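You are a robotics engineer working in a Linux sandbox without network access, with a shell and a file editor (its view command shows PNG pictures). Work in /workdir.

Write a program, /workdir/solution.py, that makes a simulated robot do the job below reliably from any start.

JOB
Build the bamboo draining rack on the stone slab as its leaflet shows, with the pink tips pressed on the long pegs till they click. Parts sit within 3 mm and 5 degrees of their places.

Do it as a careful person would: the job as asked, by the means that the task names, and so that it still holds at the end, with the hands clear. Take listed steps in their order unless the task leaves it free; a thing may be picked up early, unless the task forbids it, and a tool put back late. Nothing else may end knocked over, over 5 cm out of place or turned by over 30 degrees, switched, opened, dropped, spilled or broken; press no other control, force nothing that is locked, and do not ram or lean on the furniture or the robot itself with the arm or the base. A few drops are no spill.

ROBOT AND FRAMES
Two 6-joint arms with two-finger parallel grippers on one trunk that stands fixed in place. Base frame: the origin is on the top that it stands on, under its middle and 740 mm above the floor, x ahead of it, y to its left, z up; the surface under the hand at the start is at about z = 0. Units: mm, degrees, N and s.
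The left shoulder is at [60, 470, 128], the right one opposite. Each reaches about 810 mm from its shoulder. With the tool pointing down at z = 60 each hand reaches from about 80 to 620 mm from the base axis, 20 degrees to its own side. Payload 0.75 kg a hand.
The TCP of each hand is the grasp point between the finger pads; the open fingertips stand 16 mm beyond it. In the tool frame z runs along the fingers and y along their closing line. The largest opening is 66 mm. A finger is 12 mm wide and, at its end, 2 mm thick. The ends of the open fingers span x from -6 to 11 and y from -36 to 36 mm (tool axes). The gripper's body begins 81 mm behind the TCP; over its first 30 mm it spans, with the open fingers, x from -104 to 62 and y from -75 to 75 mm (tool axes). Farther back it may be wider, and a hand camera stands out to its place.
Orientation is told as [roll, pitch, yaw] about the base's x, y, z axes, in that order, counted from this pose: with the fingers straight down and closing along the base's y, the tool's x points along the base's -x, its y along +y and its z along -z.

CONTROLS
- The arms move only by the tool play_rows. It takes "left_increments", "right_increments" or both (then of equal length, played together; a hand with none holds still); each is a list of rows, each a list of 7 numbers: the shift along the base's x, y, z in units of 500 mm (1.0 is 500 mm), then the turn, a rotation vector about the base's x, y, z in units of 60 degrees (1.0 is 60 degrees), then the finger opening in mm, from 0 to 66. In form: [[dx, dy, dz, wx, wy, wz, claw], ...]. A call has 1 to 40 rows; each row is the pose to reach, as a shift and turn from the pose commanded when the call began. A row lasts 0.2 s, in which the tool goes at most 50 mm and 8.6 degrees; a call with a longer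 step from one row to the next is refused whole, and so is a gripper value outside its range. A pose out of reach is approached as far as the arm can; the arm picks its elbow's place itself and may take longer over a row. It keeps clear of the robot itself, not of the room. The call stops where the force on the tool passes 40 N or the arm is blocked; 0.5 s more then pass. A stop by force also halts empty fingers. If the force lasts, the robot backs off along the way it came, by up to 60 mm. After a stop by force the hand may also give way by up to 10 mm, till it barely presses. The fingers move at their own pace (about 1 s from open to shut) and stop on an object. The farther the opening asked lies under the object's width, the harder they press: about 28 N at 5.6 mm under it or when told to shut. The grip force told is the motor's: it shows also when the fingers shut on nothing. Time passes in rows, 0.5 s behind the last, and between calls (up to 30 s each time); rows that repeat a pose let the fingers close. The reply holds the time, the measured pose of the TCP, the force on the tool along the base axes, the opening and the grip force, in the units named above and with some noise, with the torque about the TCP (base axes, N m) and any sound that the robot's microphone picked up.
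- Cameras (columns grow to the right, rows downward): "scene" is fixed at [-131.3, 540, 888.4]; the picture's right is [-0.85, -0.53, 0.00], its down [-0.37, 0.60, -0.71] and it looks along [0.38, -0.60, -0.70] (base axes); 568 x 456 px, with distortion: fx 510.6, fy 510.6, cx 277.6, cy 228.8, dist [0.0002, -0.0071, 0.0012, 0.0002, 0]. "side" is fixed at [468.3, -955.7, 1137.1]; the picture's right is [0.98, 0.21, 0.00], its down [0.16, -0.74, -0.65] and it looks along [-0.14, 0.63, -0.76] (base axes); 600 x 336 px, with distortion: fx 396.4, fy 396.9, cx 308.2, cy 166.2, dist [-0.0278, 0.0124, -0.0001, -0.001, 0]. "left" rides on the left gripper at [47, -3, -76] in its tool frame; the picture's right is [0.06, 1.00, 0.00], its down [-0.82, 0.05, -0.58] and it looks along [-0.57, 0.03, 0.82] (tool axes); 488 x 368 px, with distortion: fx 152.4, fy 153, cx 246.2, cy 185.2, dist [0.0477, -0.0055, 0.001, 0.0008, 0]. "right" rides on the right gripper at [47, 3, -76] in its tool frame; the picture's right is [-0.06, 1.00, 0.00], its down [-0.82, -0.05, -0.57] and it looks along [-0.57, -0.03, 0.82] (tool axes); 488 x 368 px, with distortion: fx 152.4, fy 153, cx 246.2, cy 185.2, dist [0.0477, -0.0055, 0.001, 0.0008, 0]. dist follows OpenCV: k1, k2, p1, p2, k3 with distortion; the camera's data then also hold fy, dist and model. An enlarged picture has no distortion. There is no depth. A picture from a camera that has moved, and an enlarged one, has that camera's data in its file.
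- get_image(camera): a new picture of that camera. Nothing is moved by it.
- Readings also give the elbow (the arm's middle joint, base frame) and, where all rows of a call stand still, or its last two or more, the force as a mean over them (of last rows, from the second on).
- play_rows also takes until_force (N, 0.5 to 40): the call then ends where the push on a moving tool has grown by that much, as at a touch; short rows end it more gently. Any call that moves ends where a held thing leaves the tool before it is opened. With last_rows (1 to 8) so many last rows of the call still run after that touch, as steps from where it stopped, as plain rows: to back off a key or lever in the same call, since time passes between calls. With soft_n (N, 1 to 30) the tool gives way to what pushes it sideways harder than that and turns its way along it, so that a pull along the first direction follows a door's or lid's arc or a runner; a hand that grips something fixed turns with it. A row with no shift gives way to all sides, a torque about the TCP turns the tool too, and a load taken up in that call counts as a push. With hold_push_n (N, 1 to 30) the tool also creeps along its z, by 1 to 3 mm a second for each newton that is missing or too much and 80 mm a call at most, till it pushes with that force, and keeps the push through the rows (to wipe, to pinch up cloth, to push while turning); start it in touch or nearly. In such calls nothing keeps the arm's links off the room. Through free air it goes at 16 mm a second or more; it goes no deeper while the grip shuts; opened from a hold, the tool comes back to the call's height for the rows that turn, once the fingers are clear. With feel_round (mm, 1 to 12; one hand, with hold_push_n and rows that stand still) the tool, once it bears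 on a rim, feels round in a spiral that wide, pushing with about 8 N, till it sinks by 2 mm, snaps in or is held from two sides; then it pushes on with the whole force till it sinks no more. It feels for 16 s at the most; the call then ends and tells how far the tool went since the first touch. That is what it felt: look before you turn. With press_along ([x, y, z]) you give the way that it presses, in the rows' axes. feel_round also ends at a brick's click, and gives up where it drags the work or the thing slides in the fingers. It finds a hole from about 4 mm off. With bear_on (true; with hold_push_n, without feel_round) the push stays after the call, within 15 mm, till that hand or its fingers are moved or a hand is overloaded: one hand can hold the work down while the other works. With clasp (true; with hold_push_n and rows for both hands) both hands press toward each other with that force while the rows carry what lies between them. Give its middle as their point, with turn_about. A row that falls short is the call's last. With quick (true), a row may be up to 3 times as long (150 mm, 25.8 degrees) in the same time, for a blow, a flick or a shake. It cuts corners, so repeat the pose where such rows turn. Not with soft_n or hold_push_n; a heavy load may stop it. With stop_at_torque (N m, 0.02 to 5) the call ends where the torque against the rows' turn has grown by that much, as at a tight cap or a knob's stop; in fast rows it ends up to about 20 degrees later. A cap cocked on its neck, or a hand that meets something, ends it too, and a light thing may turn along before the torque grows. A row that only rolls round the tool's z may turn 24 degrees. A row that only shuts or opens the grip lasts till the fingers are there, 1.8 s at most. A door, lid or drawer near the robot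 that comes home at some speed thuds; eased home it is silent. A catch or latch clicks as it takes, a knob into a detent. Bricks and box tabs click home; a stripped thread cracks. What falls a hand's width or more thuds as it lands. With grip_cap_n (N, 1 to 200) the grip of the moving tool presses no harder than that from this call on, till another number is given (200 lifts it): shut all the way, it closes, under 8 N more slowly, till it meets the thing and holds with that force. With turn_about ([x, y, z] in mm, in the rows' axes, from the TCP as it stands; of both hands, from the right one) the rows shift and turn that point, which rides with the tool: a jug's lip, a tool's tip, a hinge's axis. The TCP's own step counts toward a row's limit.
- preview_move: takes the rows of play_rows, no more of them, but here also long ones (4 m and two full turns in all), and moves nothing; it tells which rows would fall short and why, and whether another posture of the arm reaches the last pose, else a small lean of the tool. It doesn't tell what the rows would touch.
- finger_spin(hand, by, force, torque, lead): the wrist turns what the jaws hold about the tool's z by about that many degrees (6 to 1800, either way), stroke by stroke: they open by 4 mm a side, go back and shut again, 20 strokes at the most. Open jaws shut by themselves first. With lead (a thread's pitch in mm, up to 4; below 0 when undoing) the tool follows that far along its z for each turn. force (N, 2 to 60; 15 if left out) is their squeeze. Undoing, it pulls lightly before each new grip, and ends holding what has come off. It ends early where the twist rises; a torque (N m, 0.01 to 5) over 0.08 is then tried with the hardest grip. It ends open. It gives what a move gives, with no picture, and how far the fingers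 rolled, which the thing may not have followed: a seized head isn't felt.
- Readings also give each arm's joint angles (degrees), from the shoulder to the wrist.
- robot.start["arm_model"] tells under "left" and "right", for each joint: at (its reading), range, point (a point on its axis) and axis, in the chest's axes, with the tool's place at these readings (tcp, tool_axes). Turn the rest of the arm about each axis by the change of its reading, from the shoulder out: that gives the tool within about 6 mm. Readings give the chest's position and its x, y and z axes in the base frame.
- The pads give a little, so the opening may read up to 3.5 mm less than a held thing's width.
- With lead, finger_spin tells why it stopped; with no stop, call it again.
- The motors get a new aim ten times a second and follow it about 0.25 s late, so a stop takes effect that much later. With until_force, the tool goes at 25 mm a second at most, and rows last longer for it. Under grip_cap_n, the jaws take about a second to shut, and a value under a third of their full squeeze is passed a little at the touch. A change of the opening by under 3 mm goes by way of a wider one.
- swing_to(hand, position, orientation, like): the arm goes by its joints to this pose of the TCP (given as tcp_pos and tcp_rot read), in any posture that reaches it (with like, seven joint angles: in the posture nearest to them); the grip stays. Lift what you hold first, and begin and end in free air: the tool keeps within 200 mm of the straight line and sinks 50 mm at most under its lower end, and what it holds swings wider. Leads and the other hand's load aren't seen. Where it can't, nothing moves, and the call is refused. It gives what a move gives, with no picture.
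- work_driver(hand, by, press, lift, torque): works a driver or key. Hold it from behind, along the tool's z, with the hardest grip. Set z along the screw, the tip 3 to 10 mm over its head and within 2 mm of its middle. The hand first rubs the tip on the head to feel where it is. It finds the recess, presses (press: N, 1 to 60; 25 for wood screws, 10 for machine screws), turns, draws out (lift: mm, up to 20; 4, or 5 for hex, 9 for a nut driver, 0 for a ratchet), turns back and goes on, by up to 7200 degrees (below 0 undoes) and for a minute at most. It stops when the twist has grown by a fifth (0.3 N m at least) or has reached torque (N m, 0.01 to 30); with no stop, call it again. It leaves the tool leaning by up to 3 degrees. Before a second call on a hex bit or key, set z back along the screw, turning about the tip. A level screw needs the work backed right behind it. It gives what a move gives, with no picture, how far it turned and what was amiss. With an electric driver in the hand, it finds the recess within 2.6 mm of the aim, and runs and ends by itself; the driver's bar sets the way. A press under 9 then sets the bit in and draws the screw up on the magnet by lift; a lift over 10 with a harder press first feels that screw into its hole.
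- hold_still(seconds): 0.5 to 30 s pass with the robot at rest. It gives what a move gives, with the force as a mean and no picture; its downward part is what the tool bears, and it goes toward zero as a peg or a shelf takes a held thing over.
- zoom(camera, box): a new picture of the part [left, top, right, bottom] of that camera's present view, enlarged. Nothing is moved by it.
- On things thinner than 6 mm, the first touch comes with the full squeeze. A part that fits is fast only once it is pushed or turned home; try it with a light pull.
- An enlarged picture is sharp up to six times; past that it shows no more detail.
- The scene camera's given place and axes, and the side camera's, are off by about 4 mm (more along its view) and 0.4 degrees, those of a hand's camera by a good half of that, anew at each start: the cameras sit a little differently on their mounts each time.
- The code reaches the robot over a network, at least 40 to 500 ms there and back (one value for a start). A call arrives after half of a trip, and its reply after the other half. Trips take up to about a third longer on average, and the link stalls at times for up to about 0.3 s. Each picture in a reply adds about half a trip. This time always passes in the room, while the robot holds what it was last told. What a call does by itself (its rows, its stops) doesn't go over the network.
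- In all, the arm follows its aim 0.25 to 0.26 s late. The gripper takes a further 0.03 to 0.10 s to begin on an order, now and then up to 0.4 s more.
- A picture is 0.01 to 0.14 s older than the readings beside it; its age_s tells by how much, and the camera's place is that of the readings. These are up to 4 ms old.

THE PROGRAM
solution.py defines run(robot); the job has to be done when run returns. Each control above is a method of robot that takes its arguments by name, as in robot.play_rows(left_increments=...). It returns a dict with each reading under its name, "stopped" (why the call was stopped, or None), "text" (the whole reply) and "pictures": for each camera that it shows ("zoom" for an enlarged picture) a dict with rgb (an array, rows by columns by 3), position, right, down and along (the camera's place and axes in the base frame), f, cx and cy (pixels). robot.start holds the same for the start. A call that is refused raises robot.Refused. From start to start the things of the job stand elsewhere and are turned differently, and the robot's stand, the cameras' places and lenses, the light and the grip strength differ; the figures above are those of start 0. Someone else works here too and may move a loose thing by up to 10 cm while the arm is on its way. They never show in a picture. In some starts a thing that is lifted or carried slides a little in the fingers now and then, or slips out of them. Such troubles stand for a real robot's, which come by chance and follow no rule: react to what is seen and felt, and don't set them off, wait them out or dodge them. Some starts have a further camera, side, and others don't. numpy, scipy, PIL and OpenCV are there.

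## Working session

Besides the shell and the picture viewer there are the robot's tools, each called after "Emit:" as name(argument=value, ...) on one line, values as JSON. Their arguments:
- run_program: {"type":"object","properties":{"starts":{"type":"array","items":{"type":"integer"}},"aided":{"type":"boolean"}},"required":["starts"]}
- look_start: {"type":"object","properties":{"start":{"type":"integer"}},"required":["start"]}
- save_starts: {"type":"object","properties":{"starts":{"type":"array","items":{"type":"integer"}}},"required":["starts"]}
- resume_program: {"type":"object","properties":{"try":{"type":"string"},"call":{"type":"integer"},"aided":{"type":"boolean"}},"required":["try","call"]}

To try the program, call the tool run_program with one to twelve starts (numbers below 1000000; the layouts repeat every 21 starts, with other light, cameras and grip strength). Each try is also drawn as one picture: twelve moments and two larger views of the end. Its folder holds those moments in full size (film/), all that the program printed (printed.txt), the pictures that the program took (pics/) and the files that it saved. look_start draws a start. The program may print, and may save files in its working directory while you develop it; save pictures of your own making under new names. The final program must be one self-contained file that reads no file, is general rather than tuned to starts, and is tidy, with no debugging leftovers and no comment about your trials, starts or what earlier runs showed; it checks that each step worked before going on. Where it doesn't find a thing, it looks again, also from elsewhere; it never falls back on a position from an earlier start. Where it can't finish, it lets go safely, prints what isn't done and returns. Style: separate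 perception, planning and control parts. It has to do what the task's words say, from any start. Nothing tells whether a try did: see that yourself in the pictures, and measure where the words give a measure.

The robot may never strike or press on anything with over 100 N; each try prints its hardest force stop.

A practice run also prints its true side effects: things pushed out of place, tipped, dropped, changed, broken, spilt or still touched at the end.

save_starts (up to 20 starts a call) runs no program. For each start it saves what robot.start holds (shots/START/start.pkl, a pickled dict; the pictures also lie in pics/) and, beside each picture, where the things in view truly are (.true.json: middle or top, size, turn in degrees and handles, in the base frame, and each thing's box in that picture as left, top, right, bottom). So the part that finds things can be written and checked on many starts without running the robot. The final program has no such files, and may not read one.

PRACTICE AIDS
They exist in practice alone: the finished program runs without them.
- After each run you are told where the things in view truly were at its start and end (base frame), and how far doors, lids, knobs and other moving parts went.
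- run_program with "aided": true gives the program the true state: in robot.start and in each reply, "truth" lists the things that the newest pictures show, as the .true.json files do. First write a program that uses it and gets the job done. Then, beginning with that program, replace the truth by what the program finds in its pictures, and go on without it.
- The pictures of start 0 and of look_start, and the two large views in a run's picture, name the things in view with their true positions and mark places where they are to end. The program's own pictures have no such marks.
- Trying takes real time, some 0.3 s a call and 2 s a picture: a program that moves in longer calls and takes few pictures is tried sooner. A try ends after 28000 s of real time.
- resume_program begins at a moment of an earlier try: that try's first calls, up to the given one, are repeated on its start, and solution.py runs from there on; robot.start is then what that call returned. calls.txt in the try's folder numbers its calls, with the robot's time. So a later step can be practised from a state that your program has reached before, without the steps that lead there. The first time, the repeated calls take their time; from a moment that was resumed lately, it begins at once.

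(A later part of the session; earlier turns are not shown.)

```bash
cd /workdir; cat src/80_job.py
```

```text
# ======================================================================== control: the job

SURVEY = {"right": ((5, 250, -5), (45, 250, -5), (85, 230, -5), (70, 430, 10), (52, 460, 12), (28, 460, 12), (5, 430, 5),
                    (10, 260, 0)),
          "left": ((20, 430, 10), (38, 460, 12), (60, 450, 10), (85, 300, 0), (55, 300, 0))}
SURVEY_HEIGHT = 290.0
PECKS = ((0, 0), (2.5, 0), (-2.5, 0), (0, 2.5), (0, -2.5))
PATIENCE, RETRIES, LOOKS = 20, 4, 11


class Stuck(Exception):
    """The job can't be finished."""


def root_of(thing):
    return root_of(thing.parent) if isinstance(thing.parent, Thing) else thing


def corners_of(thing):
    return carry(thing.pose(), box_points(thing.shape.low, thing.shape.high, 1e3))


class Builder:
    """Does the leaflet's steps."""

    def __init__(self, robot):
        self.belief = Belief()
        self.arms = [Arm(robot, self.belief, side) for side in ("right", "left")]
        self.eyes = [Eye(robot, self.belief, name) for name in ("scene", "side") if name in robot.start["pictures"]]
        self.scene = Scene(self.belief, [arm.chain.shoulder for arm in self.arms])
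        self.planner = Planner(self.arms, self.scene)
        self.busy, self.daring = self.arms[1], TIGHT

    # ---- moving

    def engage(self, arm):
        """Makes an arm the busy one, with the other out of its way."""
        if self.busy not in (None, arm):
            self.park(self.busy)
        self.busy = arm

    def travel(self, arm, goal):
        self.engage(arm)
        arm.follow(route(arm, self.planner.terrain(arm.held), moving_points(arm), attainable(arm.chain, goal)))

    def visit(self, arm, tool):
        """Takes a hand's camera to a place from which to look, or as near to it as the arm gets."""
        arm.grip = arm.grip if arm.held else WIDE_OPEN
        try:
            self.travel(arm, tool)
        except Trouble as trouble:
            self.planner.shun(arm, tool, 10)
            self.recover(trouble)

    def park(self, arm):
        self.visit(arm, view_pose(arm, 15, 260, 0, 280))
        self.busy = None

    @staticmethod
    def align(arm, goal, keys, tolerance):
        """Glides to a tool pose till the given points, in tool axes, lie within the tolerance of their aims."""
        for attempt in range(4):
            arm.glide(goal)
            miss = np.linalg.norm((carry(arm.tool(), keys) - carry(goal, keys)) * (1, 1, 0.5), axis=1).max()
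            if miss < tolerance + 0.3 * attempt:
                return
            arm.correct()
        if miss > 3.5:
            raise Trouble(f"the {arm.side} arm doesn't get to its aim")

    # ---- looking round

    def tour(self, swing=0):
        """Takes both hand cameras round over the table, calibrating them on the way; returns their views."""
        views = []
        for arm in self.arms:
            for bearing, radius, tilt in SURVEY[arm.side]:
                self.visit(arm, view_pose(arm, bearing + swing, radius, tilt, SURVEY_HEIGHT))
                if radius > 450:
                    arm.glide(arm.tool())
                if radius <= 300 and not arm.held:
                    arm.eye.calibrate()
                views.append(self.scene.view(arm.eye))
                self.scene.discover(LARGE, views[-1:])
        return views

    def inspect(self, frame):
        """An enlarged view of a spot from close by."""
        arm, tool = self.planner.vantage(frame[:3, 3], 200)
        if self.busy is not arm or np.linalg.norm(arm.tool()[:3, 3] - tool[:3, 3]) > 60:
            self.visit(arm, tool)
        return [self.scene.close_view(self.scene.view(arm.eye), frame[:3, 3] + 50 * UP, 45)]

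    def survey(self):
        """Finds the parts and what else stands on the table; looks again from elsewhere while any are missing."""
        views = self.tour()
        self.scene.review(views)
        views += [self.scene.view(eye, eye.wide) for eye in self.eyes]
        for swing in (-9, 9, None):
            self.scene.strangers = carve(views, self.belief.things)
            self.scene.discover(SMALL, views, self.inspect)
            if swing is None or not self.scene.missing(COUNTS):
                break
            views = self.tour(swing) + views[:13]
            self.scene.discover(LARGE, views)
        self.scene.strangers = carve(views, self.belief.things)

    def confirm(self, arm, thing):
        """Whether a thing is seen where it is believed to be, or at another of the places that it may have kept."""
        before = self.belief.snapshot()
        for haunt in [None] + thing.haunts:
            if haunt:
                self.scene.lay(thing, haunt.base, haunt.frame, 2, 1)
            if thing.parent is not None and thing.kind.endswith("peg"):
                self.belief.loosen(thing, spread(0.1, (4, 4, 0)), thing.pose() @ pose(10 * UP))
            if self.scene.check(arm.eye, thing, corners_of(thing)).get(thing, 0) > 0.55:
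                return True
            self.belief.restore(before)
        return False

    def seek(self, thing):
        """Looks for a thing that isn't where it was: nearby from several places, then all over the table."""
        spot, views, search = thing.middle() * (1, 1, 0), [], Search(self.scene, thing)
        region = WORKTOP & (np.linalg.norm(GRID - spot[:2], axis=-1) < 200)
        for attempt in range(LOOKS):
            if attempt == LOOKS // 2:
                views, search, region = self.tour(), Search(self.scene, thing), WORKTOP
            else:
                arm, tool = self.planner.vantage(spot, 220 + 25 * (attempt % 3), [view.camera()[:3, 3] for view in views[-4:]])
                self.visit(arm, tool)
                views.append(self.scene.view(arm.eye))
                if attempt < 3 and self.confirm(arm, thing):
                    return
            if not thing.awkward and self.scene.locate(thing, find(thing.kind, views, region),
                                                    self.inspect if thing.kind in SMALL else lambda frame: views):
                return
            frames = search.frames(views, region) if thing.kind in HOLDS else []
            if frames and attempt != LOOKS // 2:
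                views.append(self.scene.close_view(views[-1], frames[0][:3, 3], min(thing.shape.size.max() / 2 + 12, 70)))
            if frames:
                spot = frames[0][:3, 3] * (1, 1, 0)
            if attempt > 1 and any(self.scene.adopt(thing, lookalikes(thing.kind, frame), views, True) for frame in frames[:2]):
                thing.awkward = True
                return
        raise Stuck(f"a {thing.kind} can't be found")

    def examine(self, peg):
        """Looks closely which end of a fallen long peg is the thin one."""
        arm, tool = self.planner.vantage(peg.middle(), 200)
        self.visit(arm, tool)
        view = self.scene.close_view(self.scene.view(arm.eye), peg.middle(), 70)
        lead = spigot_lead(view, peg.pose())
        peg.doubtful = abs(lead) < 5 and not peg.doubtful
        if lead < 0:
            self.scene.suppose(peg, peg.pose() @ pose(UP * LONG_PEG, turn((np.pi, 0, 0))))
        arm.eye.observe(view.picture, [peg])

    @staticmethod
    def miss(thing):
        thing.astray = True
        return Trouble(f"the {thing.kind} isn't where it was")

    # ---- taking a part

    def pick(self, arm, thing, grasp):
        root, width, above = root_of(thing), girth(thing.shape, grasp), overhang(thing.shape, thing.pose(), grasp)
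        span = width + 2 * abs(carry(inverse(grasp), thing.shape.middle)[1])
        self.planner.shun(arm, thing.pose() @ grasp, 3)
        arm.grip = opening_for(self.planner.terrain(thing), thing.pose() @ grasp, span)
        self.travel(arm, raised(thing.pose() @ grasp, above + HOVER))
        self.belief.loosen(root, *sliding(root, 1.2, 0.5))
        expected, wide = corners_of(root), self.scene.check(arm.eye, root)
        if np.abs(corners_of(root) - expected).max() > 25:
            raise Trouble(f"the {root.kind} lies otherwise than expected")
        close = self.scene.look(arm.eye, around(pose(thing.top()), 45))
        if close.get(thing, 0) < FAINT or wide.get(thing, 1) < FAINT / 2:
            raise self.miss(thing if wide.get(root, 0) > 0.5 else root)
        if arm.grip - span < 14:
            self.align(arm, raised(thing.pose() @ grasp, above + 4), FINGERTIP[None], 1.0)
        self.align(arm, thing.pose() @ grasp, FINGERTIP[None], 1.3)
        stood, opening = thing.pose(), arm.grip
        arm.set_grip(0)
        if not -4 < arm.width() - width < 2:
            arm.set_grip(opening)
            raise self.miss(root)
        self.take(arm, thing, stood)
        if root is not thing:
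            arm.relax()
            arm.glide(raised(arm.tool(), PULL), 2.5, settle=False)
            self.belief.loosen(root, *sliding(root, 2.5, 1))

    def take(self, arm, thing, stood):
        """Hands a part over to the arm in the filter; the pads have centred it and squared it up."""
        thing.haunts = [Seat(thing.kind, thing.parent, thing.value, 0 if thing.parent is None else PULL - 6)]
        held = squared(thing.shape, inverse(arm.tool()) @ stood, np.array([0, 1, 0]))
        held[1, 3] -= carry(held, thing.shape.middle)[1]
        self.belief.put(thing, arm.hand, held, spread((1.0, 0.35, 1.0), (0.5, 1.2, 0.5)), arm.tool())
        arm.held, arm.setbacks = thing, 0

    # ---- setting a part down

    def sight_held(self, arm, points, slides):
        """Looks at the held part, which may have slid along the pads; returns its support and that of all in view.

        Of the slides to allow for, a longer one is taken only if it fits the pictures clearly better.
        """
        def fit(slide, things):
            wobble = 0.1 + 0.1 * slide
            self.belief.loosen(thing, spread((slide, 0.1, slide), (wobble, 1.3 * slide, wobble)), arm.tool())
            supports = [eye.observe(picture, things) for picture in pictures]
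            return np.mean([support[thing] for support in supports if thing in support] or [0]), supports[0]

        thing, eye = arm.held, arm.eye
        pictures = [eye.shot(), eye.shot(eye.box_round(points, 3))]
        mark, support = fit(slides[0], self.belief.things)
        for longer in slides[1:]:
            before = self.belief.snapshot()
            if mark <= 0.75 and (better := fit(longer, [thing])[0]) > mark + 0.18:
                mark = better
            else:
                self.belief.restore(before)
        return mark, support

    def approach(self, arm, seat):
        """Looks at the held part and at its seat from above everything, then takes it down to just over the seat."""
        thing, grasped = arm.held, arm.held.value
        self.travel(arm, self.planner.showing(arm, seat.way(thing)(seat.depth + 18)))
        points = carry(thing.pose(), outline_points(thing.shape))
        seen = carry(inverse(arm.eye.node.pose()), points)
        far_end = pose(points[np.argmin(seen[:, 1] / np.linalg.norm(seen, axis=1))])
        mark, support = self.sight_held(arm, around(far_end, 35), (2, 6, 15, 22))
        if mark < FAINT:
            raise Trouble(f"the {thing.kind} can't be made out in the hand")
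        if np.linalg.norm(to_twist(inverse(grasped) @ thing.value) / spread(8, 5)) > 1:
            raise Trouble(f"the {thing.kind} has slid in the fingers")
        if seat.base:
            self.check_base(root_of(seat.base), support, 1)
        self.travel(arm, seat.way(thing)(seat.depth + 18))

    def check_base(self, root, support, unseen):
        if np.median([support[member] for member in self.scene.family(root) if member in support] or [unseen]) < FAINT:
            raise self.miss(root)

    def release(self, arm, parent, sigma):
        thing = arm.held
        arm.relax()
        where, grasp, arm.held = thing.pose(), inverse(thing.value), None
        self.belief.put(thing, parent, where if parent is None else inverse(parent.pose()) @ where, sigma)
        arm.set_grip(opening_for(self.planner.terrain(thing), arm.tool(), girth(thing.shape, grasp)))
        arm.follow(rise(arm, arm.tool(), arm.tool()[2, 3] + overhang(thing.shape, where, grasp) + HOVER))

    def set_down(self, arm, seat):
        thing = arm.held
        self.lower(arm, seat.way(thing), 18, -1, 2)
        self.release(arm, None, spread(1, 1))
        rest = flat(0, 0, 0, yaw_of(thing.pose() @ inverse(seat.pose()))) @ seat.pose()
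        self.scene.lay(thing, None, flat(*(thing.middle() - carry(rest, thing.shape.middle))[:2]) @ rest, 2.5, 1)
        self.scene.look(arm.eye)

    def lay_aside(self, arm):
        """Leaves the held part at a free place on the table, to be sought there afresh."""
        thing, seat = arm.held, self.planner.clearing(arm)
        if seat is None:
            raise Trouble(f"there is no room for the {thing.kind} on the table")
        self.planner.shun(arm, seat.way(thing)(0), 10)
        self.travel(arm, seat.way(thing)(36))
        self.set_down(arm, seat)
        thing.astray = thing.awkward = True
        thing.haunts = []

    @staticmethod
    def lower(arm, way, start, end, push):
        """Goes down through the given heights with the friction shaken out, and bears on the part at the end."""
        heights = np.r_[np.linspace(start, end, int((start - end) / 2) + 4), [end] * 5]
        pushes = np.clip(np.arange(len(heights)) - len(heights) + 7, 0, 4) / 4 * push
        bearing = arm.bearing(arm.held.pose()[:3, 3], -UP)
        joints = np.array([arm.joints_for(way(height)) for height in heights]) + pushes[:, None] * bearing
        arm.play(joints + shaking(np.r_[np.full(len(heights) - 3, 1.8), 1.2, 0.7, 0]))

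    @staticmethod
    def feel_round(arm, way, height, radius):
        """Circles outward under a light push, so that the part finds its opening."""
        shares = np.r_[np.linspace(0.25, 1, 26), 0.7, 0.4, 0, 0]
        circle = [pose((share * radius * np.cos(i * 0.6), share * radius * np.sin(i * 0.6), 0)) @ way(height)
                  for i, share in enumerate(shares)]
        bearing = arm.bearing(arm.held.pose()[:3, 3], -2 * UP)
        arm.play(np.array([arm.joints_for(tool) for tool in circle]) + bearing + shaking(1.8 * np.ceil(shares)))

    def line_up(self, arm, seat):
        """Looks closely at the held part and its seat together, and brings the one just over the other."""
        thing, root, way = arm.held, root_of(seat.base), seat.way(arm.held)
        mouth = around(raised(seat.pose(), seat.depth), 45)
        self.belief.loosen(root, *sliding(root, 0.8, 0.25))
        if seat.base is not root:
            self.belief.loosen(seat.base, spread((0.2, 0.2, 0.1), (0.6, 0.6, 0)))
        self.check_base(root, self.sight_held(arm, mouth, (0.5, 5))[1], 0)
        arm.glide(way(seat.depth + 4))
        self.scene.look(arm.eye, mouth)
        self.align(arm, way(seat.depth + 2.5), carry(thing.value, seat.keys), 1.2)

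    def insert(self, arm, seat):
        """Feels the held part home, trying round about if it stays on the rim; False if it doesn't get there."""
        def left():
            return seat.miss(arm.held)[1]

        entry, arm.clicked = seat.depth - 4, False
        for aside in PECKS:
            way = seat.way(arm.held, aside)
            self.lower(arm, way, seat.depth + (5 if any(aside) else 2.5), entry, 0)
            if left() > entry + 2:
                self.feel_round(arm, way, entry, 3.0)
            if left() <= entry + 2 or arm.clicked:
                break
        else:
            return False
        self.lower(arm, way, entry, 0, 3)
        if seat.kind == "tip":
            return self.press(arm, way)
        if left() > 1.5:
            self.feel_round(arm, way, 0, 2.0)
        if arm.held.shape.round:
            self.sight_held(arm, around(pose(arm.held.top()), 25), (0.5, 4, 12))
        return left() < max(2.5, seat.depth - 10) and seat.miss(arm.held)[0] < 6

    @staticmethod
    def press(arm, way):
        """Pushes harder and harder along the peg till the tip clicks."""
        bearing = arm.bearing(arm.held.pose()[:3, 3], -UP)
        for force in (6, 9, 12, 16, 20):
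            if not arm.clicked:
                arm.play(arm.joints_for(way(0)) + force * bearing + shaking([1.2, 1.2, 0.8, 0.5, 0]))
        return arm.clicked

    def check_seated(self, arm, thing, seat):
        """Looks whether a part that was let go has settled in its seat."""
        above = seat.miss(thing)[1]
        if above > 2.5:
            self.belief.put(thing, seat.base, raised(seat.frame, above / 2), spread((1.2, 1.2, above / 2), (1.2, 1.2, 0)))
        support = self.scene.look(arm.eye, around(pose(thing.top()), 60))
        beside, above = seat.miss(thing)
        if arm.clicked:
            return
        if support.get(thing, 1) < FAINT / 2:
            thing.haunts = [seat]
            raise self.miss(thing)
        if beside > (3.5 if seat.keys.any() else 6) or above > (3 if seat.keys.any() else 4):
            raise Trouble(f"the {thing.kind} doesn't sit right")

    def put_down(self, arm, seat):
        """Brings the held part to a seat or to a place on the table and leaves it there."""
        thing = arm.held
        self.approach(arm, seat)
        if seat.base is None:
            return self.set_down(arm, seat)
        thing.haunts = thing.haunts[:1] + [seat]
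        self.line_up(arm, seat)
        if not self.insert(arm, seat):
            raise Trouble(f"the {thing.kind} doesn't go in")
        self.release(arm, seat.base, spread(1.2, (0.4, 1.2, 0.8) if seat.keys.any() else (1.2, 1.2, 0)))
        self.check_seated(arm, thing, seat)

    def fix(self, thing, seat, spin):
        """Notes a part as sitting in a seat."""
        lean = 0.8 if thing.kind.endswith("peg") else 0.05
        self.belief.put(thing, seat.base, seat.spun(spin).frame, spread((0.3, 0.3, 0.1), (lean, lean, 0.1)))
        thing.built, seat.part = root_of(thing).kind == "slab", thing

    def place(self, move):
        seat = move.seat.spun(move.spin)
        self.planner.shun(move.arm, seat.pose() @ inverse(move.thing.value), 1.5)
        self.put_down(move.arm, seat)
        if seat.base:
            self.fix(move.thing, move.seat, move.spin)

    # ---- the steps

    def recover(self, trouble):
        """Takes the strain out of the busy arm and notes a part that has left its fingers."""
        print(f"setback: {trouble}")
        arm = self.busy
        if arm is None:
            return
        arm.setbacks += 1
        if arm.lost_hold():
            thing, where, arm.held = arm.held, arm.held.pose(), None
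            thing.astray = thing.awkward = True
            self.scene.lay(thing, None, flat(*carry(where, thing.shape.middle)[:2], 0, yaw_of(where)), 1, 1)
        elif arm.reply["stopped"]:
            self.planner.shun(arm, arm.tool_at(arm.aim), 20)
        with suppress(Trouble):
            arm.anchor(arm.linkage.q)

    def find_strays(self, seats):
        """Seeks the things that aren't where they were; a part that turns up in an empty seat counts as built."""
        for thing in [thing for thing in self.belief.things if thing.astray]:
            self.seek(thing)
            thing.astray, thing.haunts = False, []
            for seat in seats:
                spin = yaw_of(inverse(seat.pose()) @ thing.pose())
                spin = np.pi * round(spin / np.pi) if seat.keys.any() else spin
                if thing.kind == seat.kind != "tip" and thing.parent is seat.base and max(seat.spun(spin).miss(thing)) < 2.5:
                    self.fix(thing, seat, spin)

    def transfer(self, things, seats):
        """Takes one of the things to one of the seats, or to a place on the way; False if no arm can."""
        for _ in range(12):
            move = self.planner.next_move(things, seats)
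            if move.cost >= self.daring:
                break
            arm, thing = move.arm, move.thing
            self.engage(arm)
            grasp = move.grasp if arm.held else self.planner.pick_grasp(move)
            ends = [move.seat.spun(move.spin).pose() @ move.grasp] + ([] if arm.held else [thing.pose() @ grasp])
            barred = [tool for tool in ends if not arm.reaches(tool)]
            if not barred:
                if not arm.held:
                    self.pick(arm, thing, grasp)
                self.place(move)
                return True
            self.planner.shun(arm, barred[0], FAR)
        return False

    def make_room(self, spot):
        """Moves the peg that stands nearest to a spot to a farther hole of its holder."""
        def distance(item):
            return np.linalg.norm(item.pose()[:2, 3] - spot[:2])

        for holder in self.scene.of_kind("holder"):
            pegs = [peg for peg in self.scene.family(holder)[1:] if distance(peg) < 130]
            if pegs:
                peg = min(pegs, key=distance)
                holes = [hole for hole in empty_holes(peg.kind, holder, self.scene) if distance(hole) > distance(peg) + 50]
                if holes:
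                    self.transfer([peg], holes)

    def advance(self, kind, seats):
        """Seats one more part of a kind, or brings one within reach; tight moves are dared only if nothing else helps."""
        if any(arm.held and arm.setbacks >= RETRIES for arm in self.arms):
            return self.put_back()
        things = [arm.held for arm in self.arms if arm.held] or self.scene.loose(kind)
        if not things:
            raise Stuck(f"a {kind} is missing")
        for thing in things:
            if kind == "long peg" and thing.awkward and thing.parent is None:
                self.examine(thing)
        if things[0].kind == kind and self.transfer(things, self.planner.uncovered(seats) or seats):
            self.daring = TIGHT
            return
        self.daring = min(self.daring + 4, RISKY)
        self.put_back()
        if things[0].awkward:
            self.make_room(things[0].middle())
        for thing in things:
            thing.awkward = True
        raise Trouble(f"no arm can bring a {kind} to its place")

    def put_back(self):
        """Returns what the hands hold to where it was taken from; after many setbacks any free place will do."""
        for arm in self.arms:
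            if arm.held and arm.setbacks < RETRIES:
                self.put_down(arm, arm.held.haunts[0])
            elif arm.held:
                self.lay_aside(arm)

    def step(self, kind):
        """Fills the seats of one kind, for as long as the setbacks are few."""
        seats = seats_for(kind, self.scene)
        for _ in range(2 * len(seats) + PATIENCE):
            empty = [seat for seat in seats if seat.part is None]
            if not empty:
                return
            try:
                if any(thing.astray for thing in self.belief.things):
                    self.find_strays(empty)
                else:
                    self.advance(kind, empty)
            except Trouble as trouble:
                self.recover(trouble)
        raise Stuck(f"too many setbacks with a {kind}")

    def build(self):
        if self.scene.missing(["slab"]):
            raise Stuck("the slab can't be found")
        for kind in STEPS:
            self.step(kind)

    def finish(self):
        """Leaves nothing in the hands and takes them clear of the rack."""
        for task in [self.put_back] * (RETRIES + 2) + [lambda: self.busy and self.park(self.busy)]:
            try:
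                task()
            except Trouble as trouble:
                self.recover(trouble)

    def undone(self):
        """The number of parts of each kind that aren't in their places."""
        left = {kind: count - sum(thing.built for thing in self.scene.of_kind(kind)) for kind, count in STEPS.items()}
        return {kind: count for kind, count in left.items() if count}


def run(robot):
    builder = Builder(robot)
    try:
        builder.survey()
        builder.build()
    except (Trouble, Stuck) as reason:
        builder.recover(f"{reason}; giving up")
    builder.finish()
    undone = builder.undone()
    print("not in place: " + ", ".join(f"{count} x {kind}" for kind, count in undone.items()) if undone else "the rack is built")
```

```bash
cd /workdir; cat src/50_eyes.py src/55_find.py
```

```text
# ======================================================================== perception: cameras

# A finger's outline as its hand's camera sees it, in tool axes, with y counted from the pad.
FINGER = np.array([(-27.3, 7.2, -56.7), (-1.1, -0.25, 14.6), (9.1, -0.1, 15.15), (19.4, 28.8, -42.2),
                   (24.5, 31.5, -42.5), (23.5, 32.5, -49), (21.3, 32, -54.6), (19, 28, -59.7), (5, 52, -75),
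                   (-18, 52, -84), (-18, 6, -75)])
FINGERTIP_X, FINGERTIP_Z, WIDE_OPEN = 4.0, 15.2, 66.0


def finger_outline(opening, side):
    return FINGER * (1, side, 1) + (0, side * opening / 2, 0)


class Eye:
    """A camera that stands fixed in the room."""

    def __init__(self, robot, belief, name, parent=None):
        self.robot, self.belief, self.name = robot, belief, name
        self.wide = Picture(robot.start["pictures"][name])
        self.node = self.mount(parent)

    def mount(self, parent):
        return self.belief.add(Node(self.wide.told), spread((3, 3, 6), 0.4))

    def stance(self):
        """What it takes, besides the calibration, to tell later where the camera is now."""
        return None

    def camera_at(self, stance):
        return self.node.pose()

    def stand_at(self, stance):
        pass

    @contextmanager
    def back_at(self, stance):
        """Lets a picture be fitted that was taken with the camera elsewhere."""
        now = self.stance()
        self.stand_at(stance)
        yield
        self.stand_at(now)

    def pixels(self, points):
        seen = carry(inverse(self.node.pose()), points)
        return self.wide.project(seen[seen[:, 2] > 10])

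    def box_round(self, points, most):
        """The part of the view that holds the points, enlarged by no more than `most`; None for all of it."""
        pixels, size = self.pixels(points), self.wide.size
        if not len(pixels):
            return None
        low, high = np.clip(pixels.min(0) - 6, 0, size), np.clip(pixels.max(0) + 6, 0, size)
        half = size / 2 * max(np.max((high - low) / size), 1 / most)
        if half[0] > 0.42 * size[0]:
            return None
        middle = np.clip((low + high) / 2, half, size - half)
        return [int(round(v)) for v in np.r_[middle - half, middle + half]]

    def shot(self, box=None):
        if box is None:
            return Picture(self.robot.get_image(camera=self.name)["pictures"][self.name])
        return Picture(self.robot.zoom(camera=self.name, box=box)["pictures"]["zoom"])

    def observe(self, picture, things):
        return self.belief.observe(picture, self.node, list(things))


class HandEye(Eye):
    """The camera on a gripper, with the filter's nodes for that arm's true pose."""

    SLACK = spread(0.35, 0.08)

    def __init__(self, robot, belief, name, chain, read):
        self.linkage = belief.add(Linkage(chain, read), Linkage.SIGMA)
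        self.hand = belief.add(Node(np.eye(4), self.linkage), self.SLACK)
        self.read, self.opening, self.readings = read, robot.start[name + "_grip_width"], 1
        super().__init__(robot, belief, name, self.hand)

    def mount(self, parent):
        self.told = inverse(self.read) @ self.wide.told
        return self.belief.add(Node(self.told, parent), spread((1.3, 1.3, 3.5), 0.3))

    def stance(self):
        return self.linkage.q

    def camera_at(self, stance):
        return self.linkage.tool_at(stance) @ self.hand.value @ self.node.value

    def stand_at(self, q):
        """The farther the hand went, the more its unmodelled error has changed."""
        way = to_twist(inverse(self.linkage.chain.tool(self.linkage.q)) @ self.linkage.chain.tool(q))
        self.belief.fade(self.hand, np.exp(-np.linalg.norm(way * (1, 1, 1, 150, 150, 150)) / 150), self.SLACK)
        self.linkage.stand_at(q)

    def follow(self, read, opening):
        self.read, self.opening = read, opening
        self.stand_at(self.linkage.chain.joints(read))

    def shot(self, box=None):
        picture = super().shot(box)
        self.readings += 1
        drift = to_twist(inverse(self.read @ self.told) @ picture.told)
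        self.told = self.told @ from_twist(np.clip(drift, -spread(0.4, 0.15), spread(0.4, 0.15)) / self.readings)
        self.linkage.stand_at(self.linkage.chain.joints(picture.told @ inverse(self.told)))
        self.hide_fingers(picture)
        return picture

    def hide_fingers(self, picture):
        to_camera, steps = inverse(self.node.value), np.linspace(0, 1, 4, endpoint=False)[:, None, None]
        for side in (-1, 1):
            corners = finger_outline(self.opening, side)
            outline = (corners + steps * (np.roll(corners, -1, 0) - corners)).transpose(1, 0, 2).reshape(-1, 3)
            pixels = np.clip(picture.project(carry(to_camera, outline)), -9000, 9000)
            cv2.fillPoly(picture.hidden, [np.rint(pixels).astype(np.int32)], 1)
        picture.hidden[max(0, int(picture.centre[1] + 0.95 * picture.focal[1])):] = 1
        margin = 2 * int(1.5 + picture.focal[0] / 130) + 1
        picture.hidden = cv2.dilate(picture.hidden, np.ones((margin, margin), np.uint8))

    def fingertip_edges(self, picture, side):
        """Points on a fingertip's outline in camera axes, their pixels and outward normals."""
        corners = carry(inverse(self.node.value), finger_outline(WIDE_OPEN, side))
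        points, normals = [], []
        for first, shares in enumerate((np.linspace(0.65, 0.98, 12), np.linspace(0.15, 0.85, 6), np.linspace(0.05, 0.5, 12))):
            points.append(corners[first] + shares[:, None] * (corners[first + 1] - corners[first]))
            along = unit(np.diff(picture.project(points[-1][[0, -1]]), axis=0))[0]
            normals.append(np.tile(side * np.array([along[1], -along[0]]), (len(shares), 1)))
        return np.vstack(points), np.vstack(normals)

    def calibrate(self):
        """Corrects the camera's mount by the outlines of the wide open fingertips; True if they were made out."""
        corners = np.vstack([finger_outline(WIDE_OPEN, side)[1:3] for side in (-1, 1)])
        picture = self.shot(self.box_round(carry(self.hand.pose(), corners * (3, 1.4, 1)), 3))
        level, rows, misses = picture.tones[..., 0].copy(), [], []
        shifts = np.mgrid[-22:23, -22:23].reshape(2, -1).T
        across = np.arange(-3, 3.1, 0.25)
        for side in (-1, 1):
            points, normals = self.fingertip_edges(picture, side)
            pixels, slopes = picture.slopes(points)
            outer, inner = (Picture.sample(level, pixels + shifts[:, None] + s * normals) for s in (1.5, -1.5))
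            shift = shifts[np.argmax(np.minimum(outer - inner, 0.3).sum(1))]
            line = (pixels + shift)[:, None] + across[:, None] * normals[:, None]
            rise = np.diff(Picture.sample(picture.smooth.mean(2), line), axis=1)
            weight = np.maximum(rise, 0) ** 2 + 1e-9
            clear = (rise.sum(1) > 35) & np.all((pixels + shift > 4) & (pixels + shift < picture.size - 5), 1)
            if min(part.sum() for part in np.split(clear, (12, 18))) < 3:
                return False
            slope = np.einsum("ni,nij->nj", normals, slopes)
            rows.append(-np.c_[slope, np.cross(points, slope)][clear])
            misses.append((normals @ shift + weight @ (across[1:] - 0.125) / weight.sum(1))[clear])
        rows, misses = np.vstack(rows), np.concatenate(misses)
        rest = misses - rows @ np.linalg.lstsq(rows, misses, rcond=None)[0]
        if np.percentile(np.abs(rest), 80) > 0.6:
            return False
        full = np.zeros((len(rows), len(self.belief.cov)))
        full[:, self.node.span] = rows
        self.belief.measure(full, misses, np.hypot(1.5, 5 * rest))
        return True



# ======================================================================== perception: finding things

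CELL, CORNER, CELLS = 3.0, np.array([-240.0, -780.0]), (360, 522)
LEAFLET_SLOPE = 1.5
GRID = np.moveaxis(np.mgrid[:CELLS[0], :CELLS[1]], 0, -1) * CELL + CORNER


def cells_of(points):
    index = np.clip(np.rint((points[..., :2] - CORNER) / CELL).astype(int), 0, np.array(CELLS) - 1)
    return index[..., 0], index[..., 1]


def ramp(value, start, end):
    return np.clip((value - start) / (end - start), 0, 1)


def disc(radius):
    return cv2.getStructuringElement(cv2.MORPH_ELLIPSE, (2 * int(radius) + 1,) * 2)


def box_points(low, high, step):
    """Points on the faces of a box."""
    axes = [np.linspace(a, b, int(np.ceil((b - a) / gap)) + 1) for a, b, gap in zip(low, high, np.broadcast_to(step, 3))]
    grid = np.stack(np.meshgrid(*axes), -1).reshape(-1, 3)
    return grid[np.any(((grid == low) | (grid == high)) & (np.array(high) > low), 1)]


def column(x, y, radius, low, high):
    angles = np.arange(12) * 30 * DEG
    return np.array([(x + radius * np.cos(a), y + radius * np.sin(a), z) for a in angles for z in (low, high)])


def solids_of(thing):
    """A thing as convex pieces, each given by its corners in the base frame."""
    pieces = [box_points(low, high, 1e3) for low, high in thing.shape.boxes]
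    pieces += [column(x, y, max(r0, r1), z0, z1) for x, y, r0, z0, r1, z1, _ in thing.shape.cones]
    return [carry(thing.pose(), piece) for piece in pieces]


def height_map(solids):
    heights = np.zeros(CELLS, np.float32)
    for corners in sorted(solids, key=lambda corners: corners[:, 2].max()):
        outline = np.rint(16 * (corners[:, 1::-1] - CORNER[::-1]) / CELL).astype(np.int32)
        cv2.fillConvexPoly(heights, cv2.convexHull(outline), float(corners[:, 2].max()), cv2.LINE_8, 4)
    return heights


class View:
    """A picture kept with its eye, and sorted into materials by its hues against the table's."""

    def __init__(self, eye, picture, table=None):
        self.eye, self.picture, self.stance = eye, picture, eye.stance()
        self.table = self.table_tone() if table is None else table
        level, warm, green = np.moveaxis(picture.tones - self.table, -1, 0)
        plain = ramp(np.abs(green), 0.07, 0.04)
        self.level = np.where(warm < 0.25, level, np.nan)
        materials = {
            TABLE: ramp(np.abs(warm), 0.065, 0.045) * plain * ramp(level, -0.4, -0.3),
            STONE: ramp(np.abs(warm), 0.12, 0.07) * plain * ramp(level, -0.6, -0.45),
            BAMBOO: ramp(warm, 0.25, 0.45) * ramp(warm, 1.25, 1.1) * ramp(green, -0.03, 0.02) * ramp(green, 0.35, 0.25),
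            PINK: ramp(warm, 0.08, 0.18) * ramp(warm, 0.75, 0.6) * ramp(green + 0.15 * warm, -0.005, -0.04) * ramp(level, -0.5, -0.35),
            WHITE: ramp(warm, 0.035, 0.075) * ramp(warm, 0.35, 0.25) * plain * ramp(level, -0.6, -0.45),
            GREEN: ramp(level, -0.12, -0.24) * ramp(green - 0.15 * warm, 0.02, 0.06) * ramp(np.abs(warm), 0.3, 0.15)}
        self.materials = {material: share.astype(np.float16) for material, share in materials.items()}

    def table_tone(self):
        """The table is the coolest of the large, light surfaces."""
        picture = self.picture
        spots = np.mgrid[0:560:8, -480:480:8, 0:1].reshape(3, -1).T
        pixels, shown = self.pixels(spots)
        pixels = np.rint(pixels[shown]).astype(int)
        tones = picture.tones[pixels[:, 1], pixels[:, 0]] if shown.sum() > 60 else picture.tones[picture.hidden == 0]
        tones = tones[tones[:, 0] > np.percentile(tones[:, 0], 70) - 0.3]
        return np.median(tones[np.abs(tones[:, 1] - np.percentile(tones[:, 1], 30)) < 0.03], 0)

    def camera(self):
        return self.eye.camera_at(self.stance)

    def pixels(self, points):
        seen = carry(inverse(self.camera()), points)
        pixels = self.picture.project(seen)
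        return pixels, self.picture.shows(pixels) & (seen[..., 2] > 10)

    def layer(self, image, height):
        """An image laid on a level plane over the grid; NaN where it shows that plane badly or not at all."""
        points = np.dstack([GRID, np.full(CELLS, height)])
        pixels, shown = self.pixels(points)
        sight = self.camera()[:3, 3] - points
        distance = np.linalg.norm(sight, axis=-1)
        shown &= (sight[..., 2] > 0.45 * distance) & (distance < 4.2 * self.picture.focal[0])
        return np.where(shown, Picture.sample(image.astype(np.float32), pixels), np.nan)

    def silhouettes(self, things):
        """Where known things are in the picture: the distance to their far side, and where their material shows."""
        camera, depth = self.camera(), np.zeros(self.picture.hidden.shape, np.float32)
        borne_out = np.zeros(depth.shape, np.uint8)
        for thing in things:
            own = np.zeros_like(depth)
            for solid in solids_of(thing):
                seen = carry(inverse(camera), solid)
                if seen[:, 2].min() > 10:
                    outline = np.rint(np.clip(self.picture.project(seen), -3000, 3000)).astype(np.int32)
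                    cv2.fillConvexPoly(own, cv2.convexHull(outline), float(np.linalg.norm(seen, axis=1).max() + 20))
            borne_out |= (own > 0) & (self.materials[thing.shape.material] > 0.4)
            depth = np.maximum(depth, own)
        return cv2.dilate(depth, disc(4)), cv2.dilate(borne_out, disc(4))

    def agreement(self, things, thing):
        """The share of a thing's pixels that have its material, and how like its expected shading they are."""
        camera, picture = self.camera(), self.picture
        corners = self.pixels(carry(thing.pose(), box_points(thing.shape.low, thing.shape.high, 40)))[0]
        low, high = np.clip(corners.min(0), 0, picture.size - 1), np.clip(corners.max(0), 0, picture.size - 1)
        step = max(1, np.sqrt(np.prod(high - low) / 5000))
        pixels = np.rint(np.mgrid[low[0]:high[0] + 0.1:step, low[1]:high[1] + 0.1:step].reshape(2, -1).T).astype(int)
        rays = picture.rays(pixels) @ camera[:3, :3].T
        _, owner, _, tones = trace([(other.shape, other.pose()) for other in things], camera[:3, 3], rays)
        own = (owner == things.index(thing)) & picture.shows(pixels)
        if own.sum() < 12:
            return None
        x, y = pixels[own].T
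        expected, actual = (level - level.mean() for level in (tones[own, 0], picture.tones[y, x, 0]))
        return float(self.materials[thing.shape.material][y, x].mean()), float(unit(expected) @ unit(actual))


def known_mean(values, axis, default):
    """The mean of the values that aren't NaN, and their share."""
    known = np.isfinite(values)
    count = known.sum(axis)
    return np.where(count > 0, np.where(known, values, 0).sum(axis) / np.maximum(count, 1), default), known.mean(axis)


def fused(views, pick, height):
    return known_mean(np.array([view.layer(pick(view), height) for view in views]), 0, np.nan)[0]


def peaks(scores, spots, least, apart, most=8):
    """Indices of the best scores, no two of whose spots lie close together."""
    found = []
    for index in np.argsort(-scores)[:2000]:
        if scores[index] < least or len(found) == most:
            break
        if all(np.linalg.norm(spots[index] - spots[other]) > apart for other in found):
            found.append(index)
    return found


def patch(xs, ys):
    return np.array([(x, y) for x in xs for y in ys], float)


def sweep(layer, spots, groups, step):
    """For each yaw in steps of degrees, the layer's values at each group of points laid on each spot."""
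    flat_layer, origin = np.pad(layer, 60, constant_values=np.nan).astype(np.float32), np.array(cells_of(spots)).T + 60
    for yaw in np.arange(0, 180, step) * DEG:
        offsets = [np.rint(group @ turn(UP * yaw)[:2, :2].T / CELL).astype(int) @ (flat_layer.shape[1], 1) for group in groups]
        yield yaw, [flat_layer.ravel()[(origin @ (flat_layer.shape[1], 1))[:, None] + offset] for offset in offsets]


def best_poses(results, spots, least, apart):
    yaws, scores = (np.array(values) for values in zip(*results))
    return [flat(*spots[i], 0, yaws[scores[:, i].argmax()]) for i in peaks(scores.max(0), spots, least, apart)]


def find_blocks(views, region, material, length, width, height, hole=0.0):
    """Likely poses of a block of one material."""
    def shade(view):
        return np.where(view.materials[BAMBOO] > 0.3, np.nan, view.materials[GREEN]) if material == GREEN else view.materials[material]

    layer = fused(views, shade, 0.7 * height)
    near = cv2.dilate((layer > 0.6).astype(np.uint8), disc(hole / CELL + 2 * (hole > 0))) > 0
    spots = GRID[::2, ::2][(near & region)[::2, ::2]]
    if not len(spots):
        return []
    along, across = np.linspace(-1, 1, 13) * (length / 2 - 7), np.linspace(-1, 1, 2 + 2 * (width > 30)) * max(width / 2 - 7, 2)
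    inner, gap = patch(along, across), 6 + 0.35 * height
    groups = [inner[np.linalg.norm(inner, axis=1) >= hole + 3 * (hole > 0)]]
    groups += [patch(side * (length / 2 + gap + np.array([0, 4])), across) for side in (-1, 1)]
    groups += [patch(along, [side * (width / 2 + gap)]) for side in (-1, 1)] + [patch((-7, 7), (-7, 7))]
    results = []
    for yaw, values in sweep(layer, spots, groups, 3 if length > 200 else 5):
        inside, seen = known_mean(values[0], 1, 0)
        outside = [known_mean(group, 1, 0.3 if material == GREEN else 1)[0] for group in values[1:]]
        spill = 0.5 * np.maximum(outside[0], outside[1]) + 0.25 * (outside[2] + outside[3]) + 0.4 * outside[4] * (hole > 0)
        results.append((yaw, inside - spill - 0.8 * np.maximum((0.6 if material == GREEN else 0.95) - seen, 0)))
    return best_poses(results, spots, 0.55, 22)


def find_slabs(views, region):
    """Likely poses of a rectangle that is darker than the table all round."""
    layer = fused(views, lambda view: view.level, SLAB_TOP)
    stony = cv2.blur(np.nan_to_num(fused(views, lambda view: view.materials[STONE], SLAB_TOP), nan=0.7), (41, 41))
    spots = GRID[::3, ::3][((stony > 0.45) & region & np.isfinite(layer))[::3, ::3]]
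    if not len(spots):
        return []
    groups = [group for side in (-1, 1) for gap in (-9, 14)
              for group in (patch(np.linspace(-140, 140, 7), [side * (80 + gap)]), patch([side * (160 + gap)], np.linspace(-60, 60, 4)))]
    results = []
    for yaw, values in sweep(layer, spots, groups, 5):
        steps = [values[i + 2] - values[i] for i in (0, 1, 4, 5)]
        sides = np.array([np.nan_to_num(np.where(step > 0.42, 0, np.clip(step / 0.1, -1, 1)), nan=0.3).mean(1) for step in steps])
        results.append((yaw, 0.6 * sides.mean(0) + 0.4 * sides.min(0)))
    return best_poses(results, spots, 0.4, 40)[:3]


def smoothed(layer, radius):
    kernel = disc(radius / CELL).astype(np.float32)
    return cv2.filter2D(np.nan_to_num(layer).astype(np.float32), -1, kernel / kernel.sum())


def find_tips(views, region):
    layer = fused(views, lambda view: view.materials[PINK], TIP_HEIGHT / 2)
    scores = (1.4 * smoothed(layer, 7) - 1.5 * smoothed(layer, 27))[region]
    return [flat(*GRID[region][i]) for i in peaks(scores, GRID[region], 0.45, 15)]


def find_cups(views, region):
    layers = [fused(views, lambda view: view.materials[WHITE], height) for height in (15, 55, 100)]
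    inner = np.array([smoothed(layer, CUP_RADIUS - 2) for layer in layers])
    outer = np.array([smoothed(layer, 2.5 * CUP_RADIUS) for layer in layers])
    scores = (0.5 * (inner.min(0) + inner.mean(0)) - 0.8 * outer.mean(0))[region]
    return [flat(*GRID[region][i]) for i in peaks(scores, GRID[region], 0.15, 25, 6)]


def find(kind, views, region):
    """Likely poses, best first, of a kind of thing that stands on the table within a region of the grid."""
    if kind in ("slab", "tip", "cup"):
        return {"slab": find_slabs, "tip": find_tips, "cup": find_cups}[kind](views, region)
    if kind.endswith("peg"):
        return []
    shape = SHAPES[kind]
    length, width, _ = shape.high - shape.low
    return find_blocks(views, region, shape.material, length, width, shape.boxes[:, 1, 2].max(), 22.4 * (kind == "plate"))


def carve(views, things):
    """The height of what is neither table nor a known thing: space that no view sees through."""
    levels = np.r_[8:100:12, 110:290:20]
    points = np.stack(np.broadcast_arrays(*np.moveaxis(GRID[1::3, 1::3, None], -1, 0), levels), -1).reshape(-1, len(levels), 3)
    free, blocked = np.zeros(points.shape[:2], bool), np.zeros(points.shape[:2], bool)
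    for view in views:
        depth, borne_out = view.silhouettes(things)
        bare = cv2.medianBlur((view.materials[TABLE] > 0.5).astype(np.uint8), 3)
        bare = cv2.erode(cv2.morphologyEx(borne_out | bare, cv2.MORPH_OPEN, disc(4)), disc(1))
        pixels, shown = view.pixels(points)
        x, y = np.moveaxis(np.clip(np.rint(pixels), 0, view.picture.size - 1).astype(int), -1, 0)
        behind = (depth[y, x] > 0) & (np.linalg.norm(points - view.camera()[:3, 3], axis=-1) > depth[y, x])
        free |= shown & (bare[y, x] > 0) & ~behind
        blocked |= shown & (bare[y, x] == 0) & (depth[y, x] == 0)
    standing = np.logical_and.accumulate(blocked & ~free, axis=1).sum(1)
    heights = np.r_[0, levels + np.gradient(levels) / 2][standing].reshape(CELLS[0] // 3, -1)
    return lean_leaflets(np.kron(heights, np.ones((3, 3))), views)


def lean_leaflets(heights, views):
    """Views from the front can't see through the space over a sheet that leans back; this clears it."""
    paper = smoothed(fused(views, lambda view: view.materials[WHITE], 10), 75) > 0.3
    solid = cv2.morphologyEx((heights > 0).astype(np.uint8), cv2.MORPH_CLOSE, np.ones((1, 13), np.uint8))
    solid &= cv2.dilate(paper.astype(np.uint8), disc(45 / CELL))
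    sheet = cv2.morphologyEx(solid, cv2.MORPH_OPEN, np.ones((25, 45), np.uint8))
    sheet = (cv2.dilate(sheet, np.ones((13, 7), np.uint8)) & solid) > 0
    count = np.cumsum(sheet, 0)
    behind = (count - np.maximum.accumulate(np.where(sheet, 0, count), 0)) * CELL
    return np.where(sheet, np.minimum(10 + LEAFLET_SLOPE * behind, 260), heights).astype(np.float32)
```

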